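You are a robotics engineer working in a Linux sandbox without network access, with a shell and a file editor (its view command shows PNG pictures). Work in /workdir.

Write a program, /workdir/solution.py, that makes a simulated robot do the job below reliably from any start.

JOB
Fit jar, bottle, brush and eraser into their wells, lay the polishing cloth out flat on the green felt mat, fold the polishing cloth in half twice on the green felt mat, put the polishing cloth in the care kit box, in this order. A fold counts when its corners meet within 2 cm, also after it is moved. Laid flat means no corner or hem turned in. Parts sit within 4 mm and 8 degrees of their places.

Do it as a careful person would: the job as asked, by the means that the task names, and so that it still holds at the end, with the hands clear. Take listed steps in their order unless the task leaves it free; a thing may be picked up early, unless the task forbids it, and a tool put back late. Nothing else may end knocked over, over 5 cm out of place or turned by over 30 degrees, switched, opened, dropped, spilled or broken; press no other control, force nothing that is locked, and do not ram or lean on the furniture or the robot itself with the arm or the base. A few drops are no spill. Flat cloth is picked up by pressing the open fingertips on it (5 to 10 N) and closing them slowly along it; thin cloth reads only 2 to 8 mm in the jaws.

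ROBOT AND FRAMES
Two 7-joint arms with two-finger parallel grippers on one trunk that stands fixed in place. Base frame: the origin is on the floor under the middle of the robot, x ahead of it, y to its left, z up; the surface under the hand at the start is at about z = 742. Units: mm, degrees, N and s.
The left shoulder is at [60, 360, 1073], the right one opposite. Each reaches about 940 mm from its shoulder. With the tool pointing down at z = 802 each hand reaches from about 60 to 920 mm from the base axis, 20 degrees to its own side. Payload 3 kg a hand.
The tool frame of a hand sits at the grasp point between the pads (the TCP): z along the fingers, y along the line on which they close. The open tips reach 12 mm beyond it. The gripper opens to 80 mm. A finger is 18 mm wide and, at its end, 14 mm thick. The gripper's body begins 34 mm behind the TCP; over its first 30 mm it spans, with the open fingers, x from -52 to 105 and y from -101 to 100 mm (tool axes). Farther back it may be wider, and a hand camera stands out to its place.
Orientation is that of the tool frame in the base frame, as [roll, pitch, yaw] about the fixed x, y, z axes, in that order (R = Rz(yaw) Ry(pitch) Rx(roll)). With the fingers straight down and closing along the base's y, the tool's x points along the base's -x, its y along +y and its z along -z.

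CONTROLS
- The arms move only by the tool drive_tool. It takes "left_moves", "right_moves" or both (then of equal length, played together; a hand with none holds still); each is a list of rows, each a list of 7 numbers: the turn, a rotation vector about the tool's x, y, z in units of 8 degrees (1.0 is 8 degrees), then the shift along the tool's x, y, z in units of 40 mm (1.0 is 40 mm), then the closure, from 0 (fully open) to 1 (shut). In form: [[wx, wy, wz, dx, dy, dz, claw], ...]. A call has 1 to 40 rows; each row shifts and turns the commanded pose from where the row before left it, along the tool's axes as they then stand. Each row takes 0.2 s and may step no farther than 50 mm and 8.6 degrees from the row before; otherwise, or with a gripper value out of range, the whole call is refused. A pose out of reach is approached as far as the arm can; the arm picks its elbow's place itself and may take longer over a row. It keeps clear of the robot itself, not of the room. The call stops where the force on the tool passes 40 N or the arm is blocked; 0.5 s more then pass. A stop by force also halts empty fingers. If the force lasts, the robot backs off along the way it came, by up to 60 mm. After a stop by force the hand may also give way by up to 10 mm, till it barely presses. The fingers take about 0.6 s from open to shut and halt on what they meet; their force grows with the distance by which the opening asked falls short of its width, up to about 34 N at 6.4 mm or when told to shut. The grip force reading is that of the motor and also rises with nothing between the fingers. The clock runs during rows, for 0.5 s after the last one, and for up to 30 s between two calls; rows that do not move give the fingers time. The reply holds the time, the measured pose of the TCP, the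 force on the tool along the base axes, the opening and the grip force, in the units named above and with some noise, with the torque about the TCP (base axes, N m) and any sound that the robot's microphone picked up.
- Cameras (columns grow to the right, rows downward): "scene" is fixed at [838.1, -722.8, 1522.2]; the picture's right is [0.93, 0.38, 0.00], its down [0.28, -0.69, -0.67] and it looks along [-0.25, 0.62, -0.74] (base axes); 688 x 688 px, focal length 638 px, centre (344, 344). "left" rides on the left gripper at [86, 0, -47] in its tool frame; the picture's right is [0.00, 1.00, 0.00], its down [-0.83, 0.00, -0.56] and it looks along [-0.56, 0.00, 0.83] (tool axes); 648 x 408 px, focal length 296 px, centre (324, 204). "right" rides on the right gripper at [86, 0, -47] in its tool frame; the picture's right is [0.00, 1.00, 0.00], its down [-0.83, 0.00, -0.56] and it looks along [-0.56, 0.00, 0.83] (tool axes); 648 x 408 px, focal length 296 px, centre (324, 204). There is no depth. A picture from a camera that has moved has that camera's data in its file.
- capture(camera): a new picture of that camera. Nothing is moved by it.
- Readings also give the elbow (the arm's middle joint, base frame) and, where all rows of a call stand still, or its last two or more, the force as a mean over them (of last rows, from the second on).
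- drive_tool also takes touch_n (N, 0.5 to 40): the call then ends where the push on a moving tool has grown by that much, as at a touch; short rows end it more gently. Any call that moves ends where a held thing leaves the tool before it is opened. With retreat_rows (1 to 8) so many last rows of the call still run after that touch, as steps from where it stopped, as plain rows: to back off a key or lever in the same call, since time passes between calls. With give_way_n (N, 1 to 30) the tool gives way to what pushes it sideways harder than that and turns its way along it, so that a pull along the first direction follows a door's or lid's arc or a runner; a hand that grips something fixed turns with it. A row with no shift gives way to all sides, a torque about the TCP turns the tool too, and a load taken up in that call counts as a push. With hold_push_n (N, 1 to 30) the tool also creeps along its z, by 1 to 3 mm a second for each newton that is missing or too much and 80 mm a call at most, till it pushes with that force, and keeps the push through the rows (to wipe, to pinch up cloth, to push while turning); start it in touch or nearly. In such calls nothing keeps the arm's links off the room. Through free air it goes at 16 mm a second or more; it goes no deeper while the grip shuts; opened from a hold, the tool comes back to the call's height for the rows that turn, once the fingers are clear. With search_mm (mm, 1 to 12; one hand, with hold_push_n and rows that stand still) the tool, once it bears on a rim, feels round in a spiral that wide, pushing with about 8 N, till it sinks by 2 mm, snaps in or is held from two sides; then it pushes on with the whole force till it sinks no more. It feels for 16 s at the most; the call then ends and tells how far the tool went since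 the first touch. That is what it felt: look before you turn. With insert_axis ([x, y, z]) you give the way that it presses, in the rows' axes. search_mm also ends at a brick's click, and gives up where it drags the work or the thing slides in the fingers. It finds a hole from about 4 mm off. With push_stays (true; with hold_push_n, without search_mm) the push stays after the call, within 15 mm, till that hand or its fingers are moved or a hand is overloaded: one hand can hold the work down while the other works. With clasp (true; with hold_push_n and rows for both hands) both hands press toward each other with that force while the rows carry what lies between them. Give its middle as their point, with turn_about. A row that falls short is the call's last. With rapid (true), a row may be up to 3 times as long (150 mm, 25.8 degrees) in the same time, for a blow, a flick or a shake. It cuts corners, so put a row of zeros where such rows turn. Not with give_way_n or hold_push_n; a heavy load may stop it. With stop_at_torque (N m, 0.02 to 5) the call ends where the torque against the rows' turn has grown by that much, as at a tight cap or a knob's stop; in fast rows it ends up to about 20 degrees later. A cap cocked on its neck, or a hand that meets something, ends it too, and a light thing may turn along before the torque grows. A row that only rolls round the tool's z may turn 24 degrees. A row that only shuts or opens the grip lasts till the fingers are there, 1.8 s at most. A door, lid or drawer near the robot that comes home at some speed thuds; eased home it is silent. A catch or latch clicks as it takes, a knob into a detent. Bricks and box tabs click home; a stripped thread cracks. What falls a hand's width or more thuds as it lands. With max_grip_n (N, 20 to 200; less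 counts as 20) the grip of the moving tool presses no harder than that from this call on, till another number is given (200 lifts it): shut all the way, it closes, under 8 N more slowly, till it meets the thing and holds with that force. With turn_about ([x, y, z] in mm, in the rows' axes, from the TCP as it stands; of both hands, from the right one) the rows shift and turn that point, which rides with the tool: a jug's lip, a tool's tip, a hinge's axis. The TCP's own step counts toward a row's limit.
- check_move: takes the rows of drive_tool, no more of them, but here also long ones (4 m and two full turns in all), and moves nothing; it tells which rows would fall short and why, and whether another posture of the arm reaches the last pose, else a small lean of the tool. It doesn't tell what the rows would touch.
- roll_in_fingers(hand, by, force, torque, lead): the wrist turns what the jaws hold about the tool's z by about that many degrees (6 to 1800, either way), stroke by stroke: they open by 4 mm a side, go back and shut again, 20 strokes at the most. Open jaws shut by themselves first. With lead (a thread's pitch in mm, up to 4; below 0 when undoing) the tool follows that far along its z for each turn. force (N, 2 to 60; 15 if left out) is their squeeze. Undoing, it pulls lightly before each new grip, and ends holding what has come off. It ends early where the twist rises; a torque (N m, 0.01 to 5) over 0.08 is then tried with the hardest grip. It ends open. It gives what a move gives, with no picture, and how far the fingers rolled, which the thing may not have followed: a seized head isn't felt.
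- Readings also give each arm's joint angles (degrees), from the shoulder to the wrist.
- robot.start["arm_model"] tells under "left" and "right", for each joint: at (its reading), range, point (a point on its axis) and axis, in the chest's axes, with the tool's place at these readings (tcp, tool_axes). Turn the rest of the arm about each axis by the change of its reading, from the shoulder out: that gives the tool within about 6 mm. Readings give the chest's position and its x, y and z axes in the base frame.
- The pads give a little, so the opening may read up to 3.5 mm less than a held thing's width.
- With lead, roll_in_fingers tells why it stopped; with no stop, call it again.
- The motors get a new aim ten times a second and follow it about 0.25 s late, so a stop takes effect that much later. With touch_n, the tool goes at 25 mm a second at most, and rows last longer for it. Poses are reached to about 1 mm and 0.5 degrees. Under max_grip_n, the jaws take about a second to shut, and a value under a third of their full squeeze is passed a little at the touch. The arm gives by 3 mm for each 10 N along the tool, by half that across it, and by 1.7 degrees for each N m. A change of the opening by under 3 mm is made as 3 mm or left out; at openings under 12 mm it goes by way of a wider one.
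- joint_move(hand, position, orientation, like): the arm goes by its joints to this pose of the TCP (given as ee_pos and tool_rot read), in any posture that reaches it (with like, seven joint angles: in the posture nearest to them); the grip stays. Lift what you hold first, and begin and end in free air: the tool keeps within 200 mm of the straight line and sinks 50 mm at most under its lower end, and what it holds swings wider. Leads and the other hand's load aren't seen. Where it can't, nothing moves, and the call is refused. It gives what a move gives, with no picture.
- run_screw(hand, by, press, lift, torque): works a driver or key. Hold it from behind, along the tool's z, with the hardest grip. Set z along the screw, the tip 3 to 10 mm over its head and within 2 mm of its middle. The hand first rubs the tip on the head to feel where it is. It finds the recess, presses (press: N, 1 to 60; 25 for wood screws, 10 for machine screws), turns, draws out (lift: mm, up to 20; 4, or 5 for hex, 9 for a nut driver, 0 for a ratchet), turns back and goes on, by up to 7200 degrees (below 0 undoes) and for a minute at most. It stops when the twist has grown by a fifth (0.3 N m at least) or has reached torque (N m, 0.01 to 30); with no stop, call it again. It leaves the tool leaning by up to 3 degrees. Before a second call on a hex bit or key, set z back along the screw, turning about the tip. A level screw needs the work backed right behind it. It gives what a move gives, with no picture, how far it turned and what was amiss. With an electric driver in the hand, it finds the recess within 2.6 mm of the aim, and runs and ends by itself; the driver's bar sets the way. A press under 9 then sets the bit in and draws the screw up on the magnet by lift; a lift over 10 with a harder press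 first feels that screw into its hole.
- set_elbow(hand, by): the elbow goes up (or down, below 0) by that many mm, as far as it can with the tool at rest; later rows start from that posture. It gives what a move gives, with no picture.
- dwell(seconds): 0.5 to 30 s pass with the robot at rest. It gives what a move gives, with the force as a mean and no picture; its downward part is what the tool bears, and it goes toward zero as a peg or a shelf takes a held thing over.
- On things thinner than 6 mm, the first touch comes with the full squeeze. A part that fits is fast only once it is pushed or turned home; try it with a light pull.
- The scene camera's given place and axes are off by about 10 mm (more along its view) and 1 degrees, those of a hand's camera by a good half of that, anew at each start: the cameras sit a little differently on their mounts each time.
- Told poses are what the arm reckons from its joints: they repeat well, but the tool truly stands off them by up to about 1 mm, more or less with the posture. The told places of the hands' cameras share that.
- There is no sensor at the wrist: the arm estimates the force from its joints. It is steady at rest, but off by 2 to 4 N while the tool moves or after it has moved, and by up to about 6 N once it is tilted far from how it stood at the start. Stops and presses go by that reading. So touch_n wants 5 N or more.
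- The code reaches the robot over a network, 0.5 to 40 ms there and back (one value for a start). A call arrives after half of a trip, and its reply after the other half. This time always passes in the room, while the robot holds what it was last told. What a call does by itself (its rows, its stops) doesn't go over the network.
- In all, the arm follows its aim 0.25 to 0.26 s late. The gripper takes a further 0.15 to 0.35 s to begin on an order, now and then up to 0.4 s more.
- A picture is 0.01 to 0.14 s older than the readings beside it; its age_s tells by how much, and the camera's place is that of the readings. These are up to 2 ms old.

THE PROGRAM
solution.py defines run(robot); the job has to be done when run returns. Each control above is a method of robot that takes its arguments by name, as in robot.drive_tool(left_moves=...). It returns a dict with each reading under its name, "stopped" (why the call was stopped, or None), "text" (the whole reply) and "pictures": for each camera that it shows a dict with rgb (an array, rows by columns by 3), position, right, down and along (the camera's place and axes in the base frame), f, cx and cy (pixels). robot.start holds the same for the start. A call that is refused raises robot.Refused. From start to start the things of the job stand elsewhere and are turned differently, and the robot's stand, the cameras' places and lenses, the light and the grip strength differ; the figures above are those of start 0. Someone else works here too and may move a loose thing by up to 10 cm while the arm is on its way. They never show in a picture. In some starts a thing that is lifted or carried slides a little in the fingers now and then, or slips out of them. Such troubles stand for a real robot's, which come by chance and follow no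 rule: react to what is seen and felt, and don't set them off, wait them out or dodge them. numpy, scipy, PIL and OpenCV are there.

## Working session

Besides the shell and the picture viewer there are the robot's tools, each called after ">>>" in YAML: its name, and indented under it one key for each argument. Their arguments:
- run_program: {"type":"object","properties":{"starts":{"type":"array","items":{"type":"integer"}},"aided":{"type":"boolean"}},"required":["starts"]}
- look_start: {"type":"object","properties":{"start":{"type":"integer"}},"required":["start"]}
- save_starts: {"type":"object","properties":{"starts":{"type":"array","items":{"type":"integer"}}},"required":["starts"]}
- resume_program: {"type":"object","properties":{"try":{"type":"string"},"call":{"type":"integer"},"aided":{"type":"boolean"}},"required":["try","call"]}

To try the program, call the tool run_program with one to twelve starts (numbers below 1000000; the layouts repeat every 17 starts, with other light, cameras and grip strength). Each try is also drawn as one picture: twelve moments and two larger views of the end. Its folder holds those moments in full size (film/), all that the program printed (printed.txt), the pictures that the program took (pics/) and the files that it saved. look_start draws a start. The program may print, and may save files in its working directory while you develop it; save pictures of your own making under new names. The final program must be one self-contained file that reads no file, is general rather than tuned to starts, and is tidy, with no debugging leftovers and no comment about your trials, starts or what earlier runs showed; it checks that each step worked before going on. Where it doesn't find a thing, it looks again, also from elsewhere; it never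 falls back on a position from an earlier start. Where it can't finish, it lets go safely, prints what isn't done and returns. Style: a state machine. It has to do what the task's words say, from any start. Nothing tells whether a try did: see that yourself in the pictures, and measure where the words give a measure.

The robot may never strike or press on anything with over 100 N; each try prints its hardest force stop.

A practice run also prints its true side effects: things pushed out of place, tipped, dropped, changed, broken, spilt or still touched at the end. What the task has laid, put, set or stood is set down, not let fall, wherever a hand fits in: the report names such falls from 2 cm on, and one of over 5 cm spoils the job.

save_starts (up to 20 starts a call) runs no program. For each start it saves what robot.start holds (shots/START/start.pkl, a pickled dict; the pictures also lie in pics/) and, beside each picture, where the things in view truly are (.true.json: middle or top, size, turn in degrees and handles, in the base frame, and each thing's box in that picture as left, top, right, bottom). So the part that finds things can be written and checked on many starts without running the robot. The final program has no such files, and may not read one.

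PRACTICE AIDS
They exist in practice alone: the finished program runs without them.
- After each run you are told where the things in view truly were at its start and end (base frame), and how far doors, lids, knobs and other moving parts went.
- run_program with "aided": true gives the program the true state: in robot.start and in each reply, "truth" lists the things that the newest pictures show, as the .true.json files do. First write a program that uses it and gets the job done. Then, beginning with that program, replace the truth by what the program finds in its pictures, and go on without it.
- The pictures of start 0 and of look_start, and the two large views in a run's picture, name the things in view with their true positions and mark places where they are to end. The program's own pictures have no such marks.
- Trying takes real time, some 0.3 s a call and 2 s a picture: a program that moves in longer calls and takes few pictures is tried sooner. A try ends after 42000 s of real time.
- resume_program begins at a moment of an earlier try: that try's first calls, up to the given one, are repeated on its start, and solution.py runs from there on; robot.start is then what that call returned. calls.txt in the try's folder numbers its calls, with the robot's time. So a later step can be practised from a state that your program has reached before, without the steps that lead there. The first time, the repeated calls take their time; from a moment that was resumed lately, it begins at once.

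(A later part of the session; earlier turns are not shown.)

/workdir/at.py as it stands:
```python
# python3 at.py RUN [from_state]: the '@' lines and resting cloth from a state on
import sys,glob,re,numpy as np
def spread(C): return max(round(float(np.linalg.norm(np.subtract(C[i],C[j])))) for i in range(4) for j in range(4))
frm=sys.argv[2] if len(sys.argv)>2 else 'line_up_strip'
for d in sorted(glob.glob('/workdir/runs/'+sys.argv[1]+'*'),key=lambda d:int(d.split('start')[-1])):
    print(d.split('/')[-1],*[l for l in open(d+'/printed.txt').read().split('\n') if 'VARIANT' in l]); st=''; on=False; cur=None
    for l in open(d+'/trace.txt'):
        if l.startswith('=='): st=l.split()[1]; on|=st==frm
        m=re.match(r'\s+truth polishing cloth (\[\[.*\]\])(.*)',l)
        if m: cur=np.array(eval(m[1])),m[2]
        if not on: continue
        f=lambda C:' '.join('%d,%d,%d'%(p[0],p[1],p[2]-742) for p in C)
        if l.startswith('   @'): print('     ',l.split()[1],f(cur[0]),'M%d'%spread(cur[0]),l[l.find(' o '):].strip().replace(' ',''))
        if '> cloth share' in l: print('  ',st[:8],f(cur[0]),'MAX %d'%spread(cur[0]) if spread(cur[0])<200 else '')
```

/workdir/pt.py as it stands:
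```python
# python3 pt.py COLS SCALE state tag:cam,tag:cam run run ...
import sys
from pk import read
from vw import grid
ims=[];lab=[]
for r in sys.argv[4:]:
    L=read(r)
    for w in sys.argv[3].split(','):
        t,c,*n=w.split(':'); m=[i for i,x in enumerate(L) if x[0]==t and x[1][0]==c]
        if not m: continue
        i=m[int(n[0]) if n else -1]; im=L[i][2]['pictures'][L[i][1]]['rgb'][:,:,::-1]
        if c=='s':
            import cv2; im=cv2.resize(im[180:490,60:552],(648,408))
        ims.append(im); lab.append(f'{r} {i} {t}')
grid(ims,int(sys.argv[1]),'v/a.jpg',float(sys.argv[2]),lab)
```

```bash
cd /workdir; cat m_job.py; cat old_cloth6.txt | sed -n 1,400p | grep -n "def \|^[A-Z_]* =" 
```

```text
# ---------------------------------------------------------------------------
# The job
# ---------------------------------------------------------------------------

OTHER = {"left": "right", "right": "left"}
SURE = 0.55
PART_GRIP_N = 30


class GiveUp(Exception):
    """The job can't go on."""


@dataclass
class Hold:
    """A part in a hand: grip is the tool's frame in the part's, goal is where the part is going."""
    hand: str
    part: Part
    grip: Frame
    goal: Frame
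    into_well: bool
    may_lean: bool = False
    release: np.ndarray = None
    first_look: Frame = None
    misses: int = 0


class Workplace:
    """The robot with what it knows about the table."""

    def __init__(self, robot):
        self.robot = robot
        self.arms = Arms(robot)
        self.cameras = {hand: Camera() for hand in HANDS}
        self.mat = self.box = None
        self.places = {}
        self.hints = {}
        self.seated = []

    def view(self, hand, picture):
        return View(self.cameras[hand], picture, Frame.of_tool(self.arms.pose(hand)), self.arms.opening(hand))

    def look(self, hand):
        return self.view(hand, self.robot.capture(camera=hand)["pictures"][hand])

    def bring(self, hand, pose, gap=FULL_OPENING, height=TRAVEL_Z):
        """Moves one empty hand to pose, with the other one out of its way."""
        other = OTHER[hand]
        if np.linalg.norm(self.arms.aim[other][:3] - PARK[other][:3]) > 10:
            self.arms.travel({other: PARK[other]}, {other: FULL_OPENING})
        self.arms.travel({hand: pose}, {hand: gap}, height)

    def look_at(self, target, height=1000, turn=0, pitches=STEEP):
        """A picture of target by the hand nearer to it, turned so far from pointing straight at it."""
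        hand = "right" if target[1] < 40 else "left"
        yaw = bearing(target[:2] - SHOULDERS[hand][:2]) / 2 + (turn if hand == "right" else -turn)
        self.bring(hand, look_pose(hand, target[:2], height, yaw, pitches))
        return self.look(hand)

    def obstacles(self, but=None):
        return box_obstacles(self.box) + [Obstacle.of_part(part, place) for part, place in self.places.items()
                                          if part != but]

    def floor(self, points):
        """The points moved down or up onto whatever level lies under them."""
        local = self.box.inverse()(points)
        inside = np.all(np.abs(local[:, :2]) < np.array(BOX_SIZE) / 2, axis=1)
        level = np.where(local[:, 0] > TRAY_CENTRE[0] + TRAY_SIZE[0] / 2, INSERT_TOP, TRAY_FLOOR)
        return np.c_[points[:, :2], np.where(inside, level, MAT_Z)]

    def spots(self, part, points):
        """Those of the points, brought onto the floor, where no other part stands."""
        spots = self.floor(points)
        for other, place in self.places.items():
            if other != part:
                spots = spots[Obstacle.of_part(other, place).beside(spots) > 4]
        return spots

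    def spot_part(self, part, views, points):
        """Looks for a part standing over one of the points and notes its place. Returns whether it was found."""
        score, place = find_part(part, views, self.spots(part, points))
        if score < 0.35:
            return False
        model = fit_part(part, views, place, (5, 5, 0), 8 * UP)
        if score > SURE or model.support > 0.7:
            self.places[part] = model.place
        return part in self.places

    def doubt(self, part):
        """Forgets a part's place, but for where to look first."""
        self.hints[part] = self.places.pop(part)(part.middle)

    def unscreened(self, view):
        return view.behind(*[place(corners(part)) for part, place in self.places.items()])

    def check_box(self, view):
        """Fits the box anew, after a search if it is not where it was."""
        view = self.unscreened(view)
        for start in (lambda: self.box, lambda: find_box([view], self.mat)[1]):
            model = Model(start() or self.box, box_outline(self.seated), (5, 5, 0, 0, 0, 1), darker_inside=True)
            fit([model], [view], (5, 2, 1))
            if model.support > 0.8:
                self.box = model.place
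                self.places.update({part: part.seat(self.box) for part in self.seated})
                return

    def sits_in_well(self, part, views):
        seat = part.seat(self.box)
        model = Model(seat, part_outline(part, INSERT_TOP - WELL_FLOOR), (1, 1, 6, 0, 0, 0))
        views = [view.behind(*[place(corners(other)) for other, place in self.places.items() if other != part])
                 for view in views]
        fit([model], views, (5, 2, 1))
        coloured = part_probes(part).agreement(views, seat.origin[None], seat.axes)[0] > 0.1
        return coloured and model.support > 0.65 and np.abs(model.place.origin - seat.origin).max() < 3

    def check_seat(self, part, views):
        """Notes the part as seated if the pictures show it down in its well. Returns whether they do."""
        if self.sits_in_well(part, views):
            self.hints.pop(part, None)
            self.places[part] = part.seat(self.box)
            self.seated.append(part)
        return part in self.seated


class PartStates(Workplace):
    """The states that bring the parts into their wells. Each returns the next state."""

    hold = None

    @property
    def part(self):
        return next((part for part in PARTS if part not in self.seated), None)

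    def survey(self):
        """Finds mat, box and parts, and learns from them how the hand cameras sit."""
        views = {hand: [] for hand in HANDS}

        def look_from(**targets):
            self.arms.travel({hand: look_pose(hand, *target) for hand, target in targets.items()},
                             dict.fromkeys(HANDS, FULL_OPENING))
            for hand in HANDS:
                views[hand].append(self.look(hand))

        look_from(left=((590, 200), 1030, 0), right=((590, -220), 1030, 0))
        look_from(left=((760, 200), 1030, 0), right=((760, -220), 1030, 0))
        for hand in HANDS:
            self.cameras[hand].balance(views[hand])
        score, self.mat = find_mat(views["left"] + views["right"])
        if score < SURE:
            return self.survey
        mat = Model(self.mat, mat_outline, (60, 60, 0, 0, 0, 5), darker_inside=True)
        fit([mat], views["left"] + views["right"], (30, 15, 8))
        score, self.box = find_box(views["right"], mat.place)
        if score < SURE:
            return self.survey
        wells, far_end = self.box((90, 0, 0))[:2], mat.place((-40, 290, 0))[:2]
        look_from(left=(far_end, 960, -90), right=(wells, 900, 0))
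        look_from(left=(far_end, 930, -20), right=(wells, 890, 80))
        look_from(left=(far_end, 960, 50), right=(wells, 900, 155))
        everything = views["left"] + views["right"]
        fit([mat], everything, (30, 20, 12, 6), self.cameras.values())
        box = Model(find_box(views["right"], mat.place)[1], box_outline(()), (15, 15, 0, 0, 0, 5), darker_inside=True)
        fit([mat, box], everything, (6, 4, 2, 1, 1), self.cameras.values())
        if min(mat.support, box.support) < 0.75:
            return self.survey
        self.mat, self.box = mat.place, box.place
        for part in PARTS:
            self.spot_part(part, views["left"][:3] + views["right"][:2], self.mat(part_area()))
        return self.choose_part

    def choose_part(self):
        if self.part is None:
            return self.study_cloth
        if self.hints:
            return self.inspect_part
        return self.take_part if len(self.places) == len(PARTS) else self.search_part

    def search_part(self):
        """Looks from one place after another for a part whose place is not known."""
        part = next(part for part in PARTS if part not in self.places)
        area, best = self.mat(part_area()), (0.4, None)
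        for offset, turn in (((-60, -80), 0), ((-60, 160), 0), ((-40, -300), 0), ((80, -80), 70), ((80, 160), 70),
                             ((-200, 0), 0), ((40, -300), 90), ((-60, 330), 0)):
            view = self.look_at(self.mat((*offset, 0)), 1020, turn)
            if self.spot_part(part, [view], area):
                return self.choose_part
            best = max(best, find_any_way(part, [view], self.spots(part, area[::3])), key=lambda found: found[0])
            if best[0] > 0.8:
                break
        if best[1] is None:
            raise GiveUp(f"the {part.name} was not found")
        self.hints[part] = best[1](part.middle)
        return self.inspect_part

    def inspect_part(self):
        """Looks from three sides at the place where a part should be, and finds how it stands or lies."""
        part, hint = self.hints.popitem()
        views = [self.look_at(hint, 910, turn, SLANTING) for turn in (-50, 20, 100)]
        if np.linalg.norm(hint - self.box.origin) < 220:
            self.check_box(views[1].behind(hint + lattice(*[(-30, 30)] * 3)))
        if part is not self.part or not self.check_seat(part, views):
            merit, place = find_any_way(part, [self.unscreened(view) for view in views], self.spots(part, around(hint, 130, 6)))
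            if merit > SURE:
                self.places[part] = place
        return self.choose_part

    def free_places(self, part, near):
        """Places on the mat or in the tray where a part can be stood, the roomiest and nearest first."""
        spots = self.mat(lattice(np.arange(-130, 0, 25), np.arange(-130, 150, 25), (0,)))
        spots = spots[spots[:, 1] < 40]
        room = np.min([obstacle.beside(spots) for obstacle in self.obstacles(but=part)], axis=0)
        spots = np.vstack([spots, self.box((*TRAY_CENTRE, TRAY_FLOOR - MAT_Z))])
        order = np.argsort(-np.minimum([*room, 95], 110) + np.linalg.norm(spots - near, axis=1) / 20)
        return [Frame.upright(*spots[k], self.mat.yaw + yaw) for k in order[:3] for yaw in (90 * (part is ERASER), 45, 135)]

    def plan_transfer(self, part):
        """The hand, grasp and goal for a part: its well if the right hand can do that, else a free place."""
        place, obstacles, seat = self.places[part], self.obstacles(but=part), part.seat(self.box)
        fallen = place.tilt > UPRIGHT
        options = [("right", seat)] * (not fallen) + list(product(HANDS[::-1], self.free_places(part, place.origin)))
        for hand, goal in options:
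            transfer = best_transfer(hand, part, place, goal, obstacles)
            if transfer:
                grasp, side, grip = transfer
                return Hold(hand, part, grip, goal, goal is seat, fallen), grasp, side
        raise GiveUp(f"no hand can take the {part.name}")

    def take_part(self):
        part, arms = self.part, self.arms
        hold, grasp, side = self.plan_transfer(part)
        hand = hold.hand
        self.bring(hand, at_height(grasp, TRAVEL_Z), open_gap(part, hold.grip))
        views = [self.look(hand)]
        if not self.still_there(part, views[0]):
            return self.choose_part
        arms.go(hand, at_height(grasp, max(grasp[2] + 35, Obstacle.of_part(part, side).top + 20)), step=30)
        views.append(self.look(hand))
        model = fit_part(part, views, side, *((vec(2, 2, 2), 1) if hold.may_lean else ((5, 5, 0), 5 * UP)))
        self.doubt(part)
        if model.support < 0.55:
            return self.choose_part
        grasp = (model.place @ hold.grip).as_pose(grasp[3])
        arms.go(hand, raised(grasp, 25), step=25, rest=0)
        if arms.go(hand, grasp, step=5, touch_n=10):
            return self.choose_part
        arms.home_in(hand, grasp, tolerance=0.8, tries=3)
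        arms.set_gap({hand: 0}, max_grip_n=PART_GRIP_N)
        miss = model.place.inverse()(arms.pose(hand)[:3]) - hold.grip.origin
        closing = hold.grip.axes[:, 1]
        hold.grip = Frame(hold.grip.origin + miss - closing * (miss @ closing), hold.grip.axes)
        self.hold = hold
        if not self.holding():
            return self.let_go
        if part.round:
            hold.first_look = self.in_hand(self.look(hand), hold.grip.inverse(), [(0, 0)], 2)
        return self.carry_part

    def still_there(self, part, view):
        """Checks the loose parts in a close picture; False if the part to take or a neighbour has been moved."""
        for other, place in list(self.places.items()):
            if other in self.seated or (other != part and not view.lookup(view.clear, view.project(place(corners(other)))).all()):
                continue
            model = Model(place, part_outline(other), (3, 3, 0, 0, 0, 0))
            fit([model], [view], (4, 2))
            if model.support < 0.6 and part_probes(other).agreement([view], place.origin[None], place.axes)[0] < 0.3:
                self.doubt(other)
        return not self.hints

    def holding(self):
        return -6 < self.arms.opening(self.hold.hand) - self.hold.part.span(self.hold.grip) < 4

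    def in_hand(self, view, start, slides, slack):
        """The held part's frame in the tool's: the best fit from start on, with each of some slides (ahead, up)."""
        closing = self.hold.grip.axes[:, 1]
        freedom = (*(0.4 + slack * (1 - np.abs(closing))), *(slack * np.abs(closing)))
        models = [Model(view.tool @ start.nudged(vec(*(ahead * np.cross(closing, UP) + up * UP), 0, 0, 0)),
                        part_outline(self.hold.part), freedom) for ahead, up in slides]
        for model in models:
            fit([model], [view], (4, 2, 1))
        best = max(enumerate(models), key=lambda pair: pair[1].support - 0.01 * pair[0])[1]
        return view.tool.inverse() @ best.place

    def slid_grip(self, view):
        """The grip as it is now, judged by how the part has shifted in the picture since it was taken."""
        hold = self.hold
        now = self.in_hand(view, hold.first_look, [(0, 0), (0, -6), (7, -4), (-7, -4), (0, -12)], 5)
        return hold.grip @ hold.first_look @ now.inverse()

    def carry_part(self):
        hold, arms = self.hold, self.arms
        start, obstacles = arms.aim[hold.hand], self.obstacles()
        _, hold.release = best_release(hold.hand, hold.part, hold.grip, hold.goal, obstacles, start[3], hold.may_lean)
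        hover = raised(hold.release, 15 + (INSERT_TOP - WELL_FLOOR) * hold.into_well)
        cargo = hold.grip.inverse()(np.vstack([band.vertices[::5] for band in LOOKS[hold.part]]))
        arms.go(hold.hand, *low_route(hold.hand, start, hover, cargo, obstacles), hover, step=35)
        if not self.holding():
            return self.let_go
        return self.insert_part if hold.into_well else self.stand_part

    def insert_part(self):
        """Lowers the part into its well; where it meets the rim, it comes again a little to one side."""
        hold, arms = self.hold, self.arms
        hand, view = hold.hand, self.look(hold.hand)
        self.check_box(view.behind((view.tool @ hold.grip.inverse())(corners(hold.part))))
        seat = hold.part.seat(self.box)
        if np.linalg.norm(seat.origin - hold.goal.origin) > 5:
            hold.goal = seat
            return self.carry_part
        seat = seat @ hold.goal.inverse() @ Frame.of_tool(hold.release) @ hold.grip.inverse()
        grip = self.slid_grip(view) if hold.part.round else hold.grip
        slide = (hold.grip @ grip.inverse())(hold.part.middle) - hold.part.middle
        sunk_grip = Frame(hold.grip.origin - slide[2] * UP, hold.grip.axes)
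        if hold.misses >= 6 or np.linalg.norm(slide) > 11:
            hold.grip, hold.goal, hold.into_well = sunk_grip, self.free_places(hold.part, seat.origin)[0], False
            return self.carry_part
        if (np.linalg.norm(slide[:2]) < 2) != (hold.misses == 1):
            grip = sunk_grip
        offset = heading(135 * hold.misses) * min(0.4 * hold.misses + 0.5, 2.2) * (hold.misses > hold.part.round)
        release = (seat @ grip).as_pose(hold.release[3]) + vec(*offset, 0, 0, 0, 0)
        depth = INSERT_TOP - WELL_FLOOR
        arms.go(hand, raised(release, depth + 5), step=8)
        arms.home_in(hand, raised(release, depth + 5), grip.inverse().origin)
        entry = arms.aim[hand]
        if not arms.go(hand, raised(entry, -10), step=2.5, rest=0, touch_n=6):
            arms.go(hand, raised(entry, -depth - 9), step=3, rest=0, touch_n=7)
        if not self.holding() or arms.pose(hand)[2] < release[2] + depth / 2:
            return self.let_go
        hold.misses += 1
        arms.go(hand, raised(release, depth + 8), step=8)
        return self.insert_part if self.holding() else self.let_go

    def stand_part(self):
        hold = self.hold
        self.arms.go(hold.hand, raised(hold.release, -6), step=3, rest=0, touch_n=6)
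        return self.let_go

    def let_go(self):
        """Opens the fingers, lifts them clear, and sees whether the part sits in its well."""
        hold, arms, self.hold = self.hold, self.arms, None
        hand, part = hold.hand, hold.part
        pose = arms.aim[hand]
        self.hints[part] = (Frame.of_tool(pose) @ hold.grip.inverse())(part.middle)
        if arms.opening(hand) > 15:
            arms.set_gap({hand: min(FULL_OPENING, arms.opening(hand) + (8 if hold.into_well else 20))})
        arms.go(hand, at_height(pose, max(pose[2], TRAVEL_Z)), step=25)
        if hold.into_well:
            view = self.look(hand)
            self.check_box(view.behind(part.seat(self.box)(corners(part))))
            self.check_seat(part, [view])
        return self.choose_part


def part_area():
    return lattice(np.arange(-300, 240, 5), np.arange(-450, 450, 5), (0,))
5:HALF = CLOTH_SIDE / 2
6:SLIDE_N = 6
7:CLOTH_GRIP_N = 20
8:PINCH_GAP = 57
9:GATHERED_GAP = 22
10:MM_PER_N = 0.55
12:SIDE = {"left": 1, "right": -1}
13:PRESSING_HAND = np.vstack([HAND_BODY, finger_points(FULL_OPENING)])
14:CLOTH_STEPS = ("lay the cloth flat", "fold it once", "fold it a second time", "put it in the box")
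15:DRAW_Z = 808.0
16:DRAW_PATH = ((-115, 180), (-110, 100), (-70, 25), (-10, -25), (58, -55))
17:TRAIL = 115.0
33:FIRST_FOLD = Fold(0, 8, 1.2, ((0, 800, 0), (0, 830, 0), (-50, 900, 0)),
35:SECOND_FOLD = Fold(20, 25, 2.95, ((0, 800, 0), (0, 860, 0), (-45, 898, 4), (-95, 906, 10)),
39:def touching(pose):
50:    def home(self):
55:    def tray(self):
59:    def box_side(self):
62:    def see_cloth(self, level=MAT_Z + 2):
75:    def cloth_stayed(self, hand, slack):
78:    def bear_down(self, poses, force):
85:    def plan_slide(self, start, end):
100:    def slide_cloth(self, start, end):
115:    def work_fingers(self, poses, goal):
127:    def pinch(self, poses, force):
135:    def unpinch(self, poses, force):
140:    def shut_on_cloth(self, hands, force=CLOTH_GRIP_N):
146:    def fold(self, fold, left, right):
153:        def follow(rows, **options):
158:        def holding():
186:    def study_cloth(self):
197:    def smooth_cloth(self):
210:    def free_corner(self):
229:    def centre_cloth(self):
238:    def fold_once(self):
248:    def turn_strip(self):
253:    def fold_twice(self):
261:    def place_packet(self):
272:    def take_packet(self):
289:    def stow_packet(self):
305:    def check_all(self):
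```

```bash
cd /workdir; sed -n 15,40p old_cloth6.txt; sed -n 112,262p old_cloth6.txt; python3 at.py 088 fold_twice | head -120
```

```text
DRAW_Z = 808.0
DRAW_PATH = ((-115, 180), (-110, 100), (-70, 25), (-10, -25), (58, -55))
TRAIL = 115.0


@dataclass(frozen=True)
class Fold:
    """Both hands pinch the line to fold, lift it till the halves hang together, and lay them down toward the robot.

    Each row of lifting and laying holds the way toward the robot, the height and the lean of the fingers.
    """
    pitch: float
    force: float
    thinnest: float
    lifting: tuple
    laying: tuple


FIRST_FOLD = Fold(0, 8, 1.2, ((0, 800, 0), (0, 830, 0), (-50, 900, 0)),
                  ((-20, 880, 0), (40, 830, 0), (100, 785, 0), (130, 763, 0)))
SECOND_FOLD = Fold(20, 25, 2.95, ((0, 800, 0), (0, 860, 0), (-45, 898, 4), (-95, 906, 10)),
                   ((-85, 885, 12), (-25, 877, 24), (35, 855, 38), (85, 832, 47), (135, 811, 50)))


def touching(pose):
    """The pose at the height where the fingertips just meet flat cloth."""
        arms.go(hand, raised(arms.aim[hand], 50), step=30, rest=0)
        self.cloth.centre = self.cloth.centre + (last - first)[:2] * 0.8

    def work_fingers(self, poses, goal):
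        """Takes the fingers of hands that are pressed to these poses slowly to an opening."""
        arms = self.arms
        for _ in range(8):
            now = max((arms.opening(hand) for hand in poses), key=lambda opening: abs(opening - goal))
            if abs(now - goal) < 3:
                break
            gaps = np.linspace(now, goal, 1 + round(abs(now - goal) / 5))[1:]
            paths = {hand: [pose] * len(gaps) for hand, pose in poses.items()}
            if arms.play(paths, dict.fromkeys(poses, gaps), max_grip_n=200):
                arms.move({hand: [pose] for hand, pose in poses.items()}, gaps={hand: arms.opening(hand) for hand in poses})

    def pinch(self, poses, force):
        """Gathers a ridge under the pressed fingertips, then takes the pressure off and shuts them on it."""
        self.work_fingers(self.bear_down(poses, force), GATHERED_GAP)
        for _ in range(3):
            if not self.arms.move({hand: [raised(touching(pose), 2)] for hand, pose in poses.items()}, step=4):
                break
        self.shut_on_cloth(poses)

    def unpinch(self, poses, force):
        """Lets a pinched ridge go and spreads it flat again."""
        self.arms.set_gap(dict.fromkeys(poses, GATHERED_GAP))
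        self.work_fingers(self.bear_down(poses, force), PINCH_GAP)

    def shut_on_cloth(self, hands, force=CLOTH_GRIP_N):
        for _ in range(4):
            stopped = self.arms.set_gap(dict.fromkeys(hands, 0), max_grip_n=force)
            if not stopped and all(self.arms.opening(hand) < 10 for hand in hands):
                break

    def fold(self, fold, left, right):
        """Folds the cloth along the line through two points. Returns whether the hands held it to the end."""
        arms, yaw = self.arms, bearing(left - right) - 90
        poses = {hand: vec(*point, MAT_Z + 45, yaw - 90 * SIDE[hand], fold.pitch, -SIDE[hand] * fold.force / 32)
                 for hand, point in zip(HANDS, (left, right))}
        apart = {hand: at_height(pose, TRAVEL_Z) - vec(*heading(pose[3]) * 50, 0, 0, 0, 0) for hand, pose in poses.items()}

        def follow(rows, **options):
            routes = {hand: [vec(*(pose[:2] - heading(yaw) * way), z, *pose[3:5], SIDE[hand] * lean)
                             for way, z, lean in rows] for hand, pose in poses.items()}
            arms.move(routes, **options)

        def holding():
            return fold.thinnest < arms.opening("left") < 10 and 1.2 < arms.opening("right") < 10

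        arms.travel(apart, dict.fromkeys(HANDS, PINCH_GAP))
        if not all(self.cloth_stayed(hand, 8) for hand in HANDS):
            return False
        arms.move({hand: [pose] for hand, pose in poses.items()}, step=30)
        self.pinch(poses, fold.force)
        held = holding()
        if held:
            follow(fold.lifting, step=22, rest=2)
            follow(fold.laying, step=15, rest=0)
            arms.set_gap(dict.fromkeys(HANDS, 24))
            self.cloth.centre = self.cloth.centre - heading(yaw) * 70
        else:
            self.unpinch(poses, fold.force)
        away = vec(*heading(yaw) * -0.8 * fold.laying[-1][2] * held, 35, 0, 0, 0)
        arms.move({hand: [arms.aim[hand] + away] for hand in HANDS}, step=15, rest=0)
        arms.move({hand: [pose] for hand, pose in apart.items()}, rest=0)
        return held


class ClothStates(ClothWork):
    """The states that smooth the cloth, fold it and put it away. Each returns the next state."""

    strokes = 0
    steps_done = 0

    def study_cloth(self):
        cloth = self.see_cloth()
        self.steps_done = int(cloth.flat)
        if not cloth.spread:
            return self.smooth_cloth
        if not cloth.flat:
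            return self.free_corner
        if np.all(np.abs(cloth.centre - self.home) < (15, 30)) and abs(cloth.yaw) < 8:
            return self.fold_once
        return self.centre_cloth

    def smooth_cloth(self):
        """Draws the cloth along the mat by its leading edge; what trails behind unrolls on the felt."""
        cloth = self.cloth
        ends = {RIGHT: self.box_side + 75, LEFT: self.mat.origin[1] + 365}
        way = RIGHT if cloth.centre[1] > sum(ends.values()) / 2 else LEFT
        bunched = cloth.share < 0.5
        aside = -40 if bunched and way == RIGHT else (0, 0, 70, 70, -70, -70)[self.strokes % 6]
        point, facing = cloth.edge(way + cloth.yaw, aside)
        point = point - heading(facing) * 18
        self.slide_cloth(vec(*point, facing), vec(point[0] + self.home[0] - cloth.centre[0], ends[way], way))
        self.strokes += 1
        return self.study_cloth

    def free_corner(self):
        """Lifts the cloth beside a corner that is turned in, so that it falls free, and lays it down trailing."""
        _, corner, outward = self.cloth.worst_corner()
        spot = corner - 43 * heading(outward - 45) - 35 * heading(outward + 45)
        plan = self.plan_slide(vec(*spot, outward + 45), vec(*spot + 30 * heading(outward), outward + 45))
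        if plan is None:
            return self.smooth_cloth
        hand, first, last = plan
        self.bring(hand, at_height(first, TRAVEL_Z), PINCH_GAP)
        if self.cloth_stayed(hand, 8):
            self.arms.go(hand, raised(first, 45), rest=0)
            self.pinch({hand: first}, FIRST_FOLD.force)
            self.arms.go(hand, raised(first, 30), raised(last, 75), step=15, rest=2)
            self.look(hand)
            self.arms.go(hand, raised(last, 50), raised(first, 15), raised(first, 2), step=10, rest=0)
            self.unpinch({hand: first}, FIRST_FOLD.force)
            self.arms.go(hand, raised(first, 50), step=30, rest=0)
        return self.study_cloth

    def centre_cloth(self):
        """Draws the flat cloth to where it is folded, by the edge that leads on the way there."""
        cloth = self.cloth
        way = 90 * round(bearing(self.home - cloth.centre) / 90)
        reach = 70 if way == AHEAD else HALF - 25
        self.slide_cloth(vec(*cloth.centre + heading(way + cloth.yaw) * reach, way + cloth.yaw),
                         vec(*self.home + heading(way) * reach, way))
        return self.study_cloth

    def fold_once(self):
        near_left, near_right, far_right, far_left = self.cloth.corners(self.cloth.yaw)
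        left, right = (near_left + far_left) / 2, (near_right + far_right) / 2
        inward = 35 * unit(right - left)
        self.fold(FIRST_FOLD, left + inward, right - inward)
        if not self.see_cloth().folded(1):
            return self.study_cloth
        self.steps_done = 2
        return self.turn_strip

    def turn_strip(self):
        """Turns the once folded cloth a quarter, so that its open side faces left."""
        self.slide_cloth(vec(*self.cloth.centre, self.cloth.yaw), vec(*self.home, 90))
        return self.fold_twice

    def fold_twice(self):
        cloth = self.see_cloth()
        near, _, _, far = cloth.corners(cloth.yaw)
        middle, inward = (near + far) / 2, heading(bearing(far - near) - 90)
        if not self.fold(SECOND_FOLD, middle + 12 * inward, middle + 109 * inward):
            return self.fold_twice
        return self.place_packet

    def place_packet(self):
        """Slides the twice folded cloth to where the way into the box begins."""
088_start137
      shut 501,97,1 770,81,4 770,92,17 495,101,2 M276 o[2.4][770,73,759]
      lifted 501,97,1 755,82,38 754,93,51 495,101,2 M264 o[2.4][754,73,793]
      over 502,97,1 544,91,58 534,99,63 498,100,3 M72 o[2.2][536,81,810]
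      after 502,97,1 564,91,24 557,93,31 497,100,3 M71 o[24.3][788,123,888]
   place_pa 502,97,1 564,91,24 557,93,31 497,100,3 MAX 71
   place_pa 681,122,1 680,49,27 684,57,31 684,126,2 MAX 81
088_start138
      shut 512,66,1 782,57,15 782,54,20 508,71,3 M275 o[2.6][782,49,760]
      lifted 512,66,1 767,59,51 766,55,56 507,71,3 M265 o[2.6][766,50,796]
      over 513,66,1 547,64,68 545,59,71 509,71,2 M79 o[2.3][546,54,812]
      after 513,66,1 539,91,7 526,92,1 508,71,3 M37 o[24.4][800,100,890]
   place_pa 513,66,1 539,91,7 526,92,1 508,71,3 MAX 37
   place_pa 664,30,1 693,5,5 691,20,1 667,35,3 MAX 40
088_start139
      shut 505,99,1 773,78,2 774,94,18 495,100,1 M280 o[2.1][773,76,759]
      lifted 505,99,1 790,57,14 758,95,54 495,100,0 M298 o[2.1][757,77,795]
      over 505,99,1 622,-16,37 534,100,67 496,100,1 M175 o[2.1][538,82,811]
      after 505,99,1 602,-15,29 504,112,3 496,100,2 M163 o[23.9][790,126,891]
   place_pa 505,99,1 602,-15,29 504,112,3 496,100,2 MAX 163
   place_pa 677,121,1 573,10,25 689,123,3 677,130,3 MAX 163
088_start140
      shut 508,70,1 781,52,10 781,57,19 506,76,3 M276 o[2.9][781,45,762]
      lifted 508,70,1 765,53,44 765,58,53 506,76,2 M265 o[2.3][765,45,796]
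      over 510,71,1 551,65,61 545,69,65 508,77,2 M74 o[2.3][545,56,810]
      after 510,71,1 577,57,22 491,77,-1 508,76,2 M91 o[24.3][799,94,890]
   place_pa 510,71,1 577,57,22 491,77,-1 508,76,2 MAX 91
   place_pa 678,19,1 670,-48,21 681,39,1 682,21,2 MAX 90
088_start141
      shut 503,95,1 773,79,8 774,88,19 498,101,2 M277 o[2.5][773,70,760]
      lifted 503,95,1 758,81,43 758,90,54 498,101,2 M265 o[2.4][758,71,795]
      over 505,96,1 543,91,62 534,99,67 501,100,2 M74 o[2.4][538,80,811]
      after 505,96,1 514,103,7 495,108,3 501,100,2 M20 o[24.4][791,120,891]
   place_pa 505,96,1 514,103,7 495,108,3 501,100,2 MAX 20
   place_pa 673,117,1 681,111,6 684,129,3 677,121,2 MAX 18
088_start142
      shut 509,73,1 781,54,5 786,65,18 506,78,3 M281 o[7.8][782,50,760]
      lifted 509,73,1 800,42,13 767,66,52 506,78,3 M296 o[2.2][766,50,794]
      over 510,74,1 639,-1,41 544,72,66 507,78,2 M159 o[2.2][547,56,810]
      after 510,74,1 628,-3,39 516,69,6 507,78,2 M150 o[24.2][800,100,889]
   place_pa 510,74,1 628,-3,39 516,69,6 507,78,2 MAX 150
   place_pa 680,25,1 606,-94,20 675,17,5 684,28,2 MAX 146
   place_pa 669,30,1 595,-70,28 663,23,5 668,32,2 MAX 128
088_start143
      shut 512,72,1 780,58,9 780,68,18 507,78,2 M274 o[2.2][780,46,759]
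      lifted 512,72,1 764,60,42 763,69,51 507,78,2 M261 o[2.2][764,48,792]
      over 512,72,1 547,69,62 541,77,64 507,78,2 M73 o[2.2][544,57,810]
      after 512,72,1 569,68,29 495,79,2 506,78,2 M80 o[24.1][798,96,888]
   place_pa 512,72,1 569,68,29 495,79,2 506,78,2 MAX 80
   place_pa 673,23,1 676,-39,26 677,39,1 678,28,2 MAX 82
088_start144
      shut 506,95,-1 773,85,11 773,93,19 501,102,1 M273 o[2.3][773,73,760]
      lifted 506,95,-1 758,86,45 757,94,53 501,102,0 M262 o[2.3][757,74,795]
      over 508,98,-1 541,93,65 534,99,67 504,104,1 M75 o[2.3][539,80,813]
      after 508,98,-1 510,112,4 492,115,2 504,105,1 M24 o[24.4][791,124,891]
   place_pa 508,98,-1 510,112,4 492,115,2 504,105,1 MAX 24
   place_pa 699,137,1 739,114,1 732,133,1 717,127,1 MAX 46
088_start145
      shut 510,69,1 789,64,1 782,65,12 508,73,3 M281 o[2.2][781,50,762]
      lifted 510,69,1 811,43,3 765,64,46 508,73,3 M304 o[1.9][765,49,795]
      over 511,69,1 590,32,6 545,73,63 509,74,3 M91 o[1.9][545,57,811]
      after 511,69,1 591,33,5 511,76,7 509,74,3 M92 o[23.8][798,97,890]
   place_pa 511,69,1 591,33,5 511,76,7 509,74,3 MAX 92
   place_pa 679,-22,1 649,-106,5 685,-23,6 683,-20,3 MAX 92
088_start146
      shut 512,71,1 783,53,10 783,63,18 507,77,2 M277 o[2.5][783,47,759]
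      lifted 512,72,1 768,53,46 767,63,54 508,77,2 M265 o[2.5][767,48,795]
      over 513,72,1 550,61,64 543,69,66 510,78,2 M76 o[2.5][547,55,810]
      after 513,72,1 586,39,13 560,67,27 509,78,2 M87 o[24.4][800,96,889]
   place_pa 513,72,1 586,39,13 560,67,27 509,78,2 MAX 87
   place_pa 676,74,1 672,27,25 677,60,31 679,78,3 MAX 56
088_start147
      shut 502,95,1 768,83,10 767,89,17 494,97,1 M275 o[10.0][771,74,760]
      lifted 502,95,1 792,64,8 795,67,12 494,98,1 M303 o[0.0][755,74,794]
      shut 502,95,1 792,64,8 795,67,12 494,98,1 M303 o[0.0][755,74,794]
      lifted 512,85,1 798,73,10 803,74,14 504,87,1 M300 o[0.0][785,73,775]
      after 512,85,1 804,81,9 808,84,13 504,87,1 M304 o[24.0][788,123,890]
   place_st 512,85,1 804,81,9 808,84,13 504,87,1 
   place_st 497,95,1 792,93,9 796,96,13 489,98,1 
      shut 501,92,1 785,96,1 773,84,12 498,93,3 M287 o[2.0][773,77,760]
      lifted 501,92,1 800,72,6 757,85,46 498,93,2 M303 o[2.0][757,78,794]
      over 501,92,1 643,-24,26 538,85,64 498,93,3 M188 o[1.9][537,78,811]
      after 501,92,1 637,-24,27 578,91,12 498,93,3 M183 o[24.0][790,128,889]
   place_pa 501,92,1 637,-24,27 578,91,12 498,93,3 MAX 183
   place_pa 676,121,1 567,-14,24 690,57,10 677,124,2 MAX 178
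088_start148
      shut 515,71,1 796,60,1 782,55,13 507,72,2 M289 o[2.1][782,49,760]
      lifted 515,71,1 816,33,2 767,56,48 507,72,1 M311 o[2.1][767,50,794]
      over 518,73,1 639,-46,24 548,60,66 510,74,2 M178 o[1.9][547,53,811]
      after 518,73,1 645,-38,26 596,63,6 510,74,2 M177 o[23.9][799,99,890]
   place_pa 518,73,1 645,-38,26 596,63,6 510,74,2 MAX 177
   place_pa 685,20,1 579,-122,17 680,-65,6 687,26,2 MAX 184
```

```bash
cd /workdir; ls runs | tail -30; ls runs/088_start141*; python3 pt.py 4 0.7 x shut:l,lifted:l,over:l,after:l 088_start137 088_start139 088_start141 088_start143 2>&1 | tail -3; cat pk.py
```

```text
081_start123
081_start124
081_start125
081_start126
081_start127
081_start128
081_start129
081_start130
081_start131
081_start132
082_start129
083_start129
084_start129
086_start133
086_start134
086_start135
086_start136
087_start126
088_start137
088_start138
088_start139
088_start140
088_start141
088_start142
088_start143
088_start144
088_start145
088_start146
088_start147
088_start148
calls.txt
film.png
log.pks
printed.txt
snap_0.0_001_survey.pkl
snap_102.9_016_insert_part.pkl
snap_112.2_017_insert_part.pkl
snap_116.1_018_let_go.pkl
snap_119.4_019_choose_part.pkl
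snap_119.4_020_take_part.pkl
snap_131.2_021_carry_part.pkl
snap_139.4_022_insert_part.pkl
snap_145.5_023_insert_part.pkl
snap_150.1_024_let_go.pkl
snap_153.0_025_choose_part.pkl
snap_153.0_026_study_cloth.pkl
snap_159.7_027_smooth_cloth.pkl
snap_17.9_002_choose_part.pkl
snap_17.9_003_take_part.pkl
snap_172.1_028_study_cloth.pkl
snap_180.4_029_smooth_cloth.pkl
snap_195.8_030_study_cloth.pkl
snap_203.1_031_centre_cloth.pkl
snap_213.4_032_study_cloth.pkl
snap_225.0_033_fold_once.pkl
snap_252.4_034_place_strip.pkl
snap_270.8_035_place_strip.pkl
snap_274.9_036_fold_twice.pkl
snap_302.2_037_place_packet.pkl
snap_322.7_038_place_packet.pkl
snap_330.8_039_take_packet.pkl
snap_353.3_040_stow_packet.pkl
snap_363.9_041_check_packet.pkl
snap_368.8_042_check_parts.pkl
snap_42.6_004_carry_part.pkl
snap_47.1_005_insert_part.pkl
snap_56.3_006_let_go.pkl
snap_59.2_007_choose_part.pkl
snap_59.2_008_take_part.pkl
snap_68.3_009_carry_part.pkl
snap_72.0_010_insert_part.pkl
snap_76.3_011_let_go.pkl
snap_79.2_012_choose_part.pkl
snap_79.2_013_take_part.pkl
snap_89.1_014_carry_part.pkl
snap_94.3_015_insert_part.pkl
solution.py
trace.txt
    d=sorted(glob.glob('/workdir/runs/'+('*' if d=='-' else d+'*')))[-1] if not d.startswith('/') else d
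      ~~~~~~~~~~~~~~~~~~~~~~~~~~~~~~~~~~~~~~~~~~~~~~~~~~~~~~~~~~~~~~^^^^
IndexError: list index out of range
import pickle,cv2,sys,glob,numpy as np
from vw import grid,crop
def read(d):
    d=sorted(glob.glob('/workdir/runs/'+('*' if d=='-' else d+'*')))[-1] if not d.startswith('/') else d
    L=[]; f=open(d+'/log.pks','rb')
    while True:
        try: t,c,r=pickle.load(f)
        except EOFError: return L
        r['pictures'][c]['rgb']=cv2.imdecode(r['pictures'][c]['rgb'],-1); L.append((t,c,r))
if __name__=='__main__':
    L=read(sys.argv[1]); cols=int(sys.argv[2]); sc=float(sys.argv[3]); sel=sys.argv[4:]
    idx=[]
    for s in sel:
        if ':' in s: idx+=list(range(len(L)))[slice(*[int(x) if x else None for x in s.split(':')])]
        elif s.lstrip('-').isdigit(): idx.append(int(s)%len(L))
        else: idx+=[i for i,l in enumerate(L) if s in l[:2]]
    idx=idx or range(len(L))
    grid([crop(L[i][2]['pictures'][L[i][1]])[:,:,::-1] for i in idx],cols,'v/a.jpg',sc,[f'{i} {L[i][0]}' for i in idx])
```

```bash
cd /workdir; python3 pt.py 4 0.75 shut:l,lifted:l,over:l,after:l 088_start137 088_start139 088_start141 088_start143 2>&1 | tail -3
```

```text
(no output)
```

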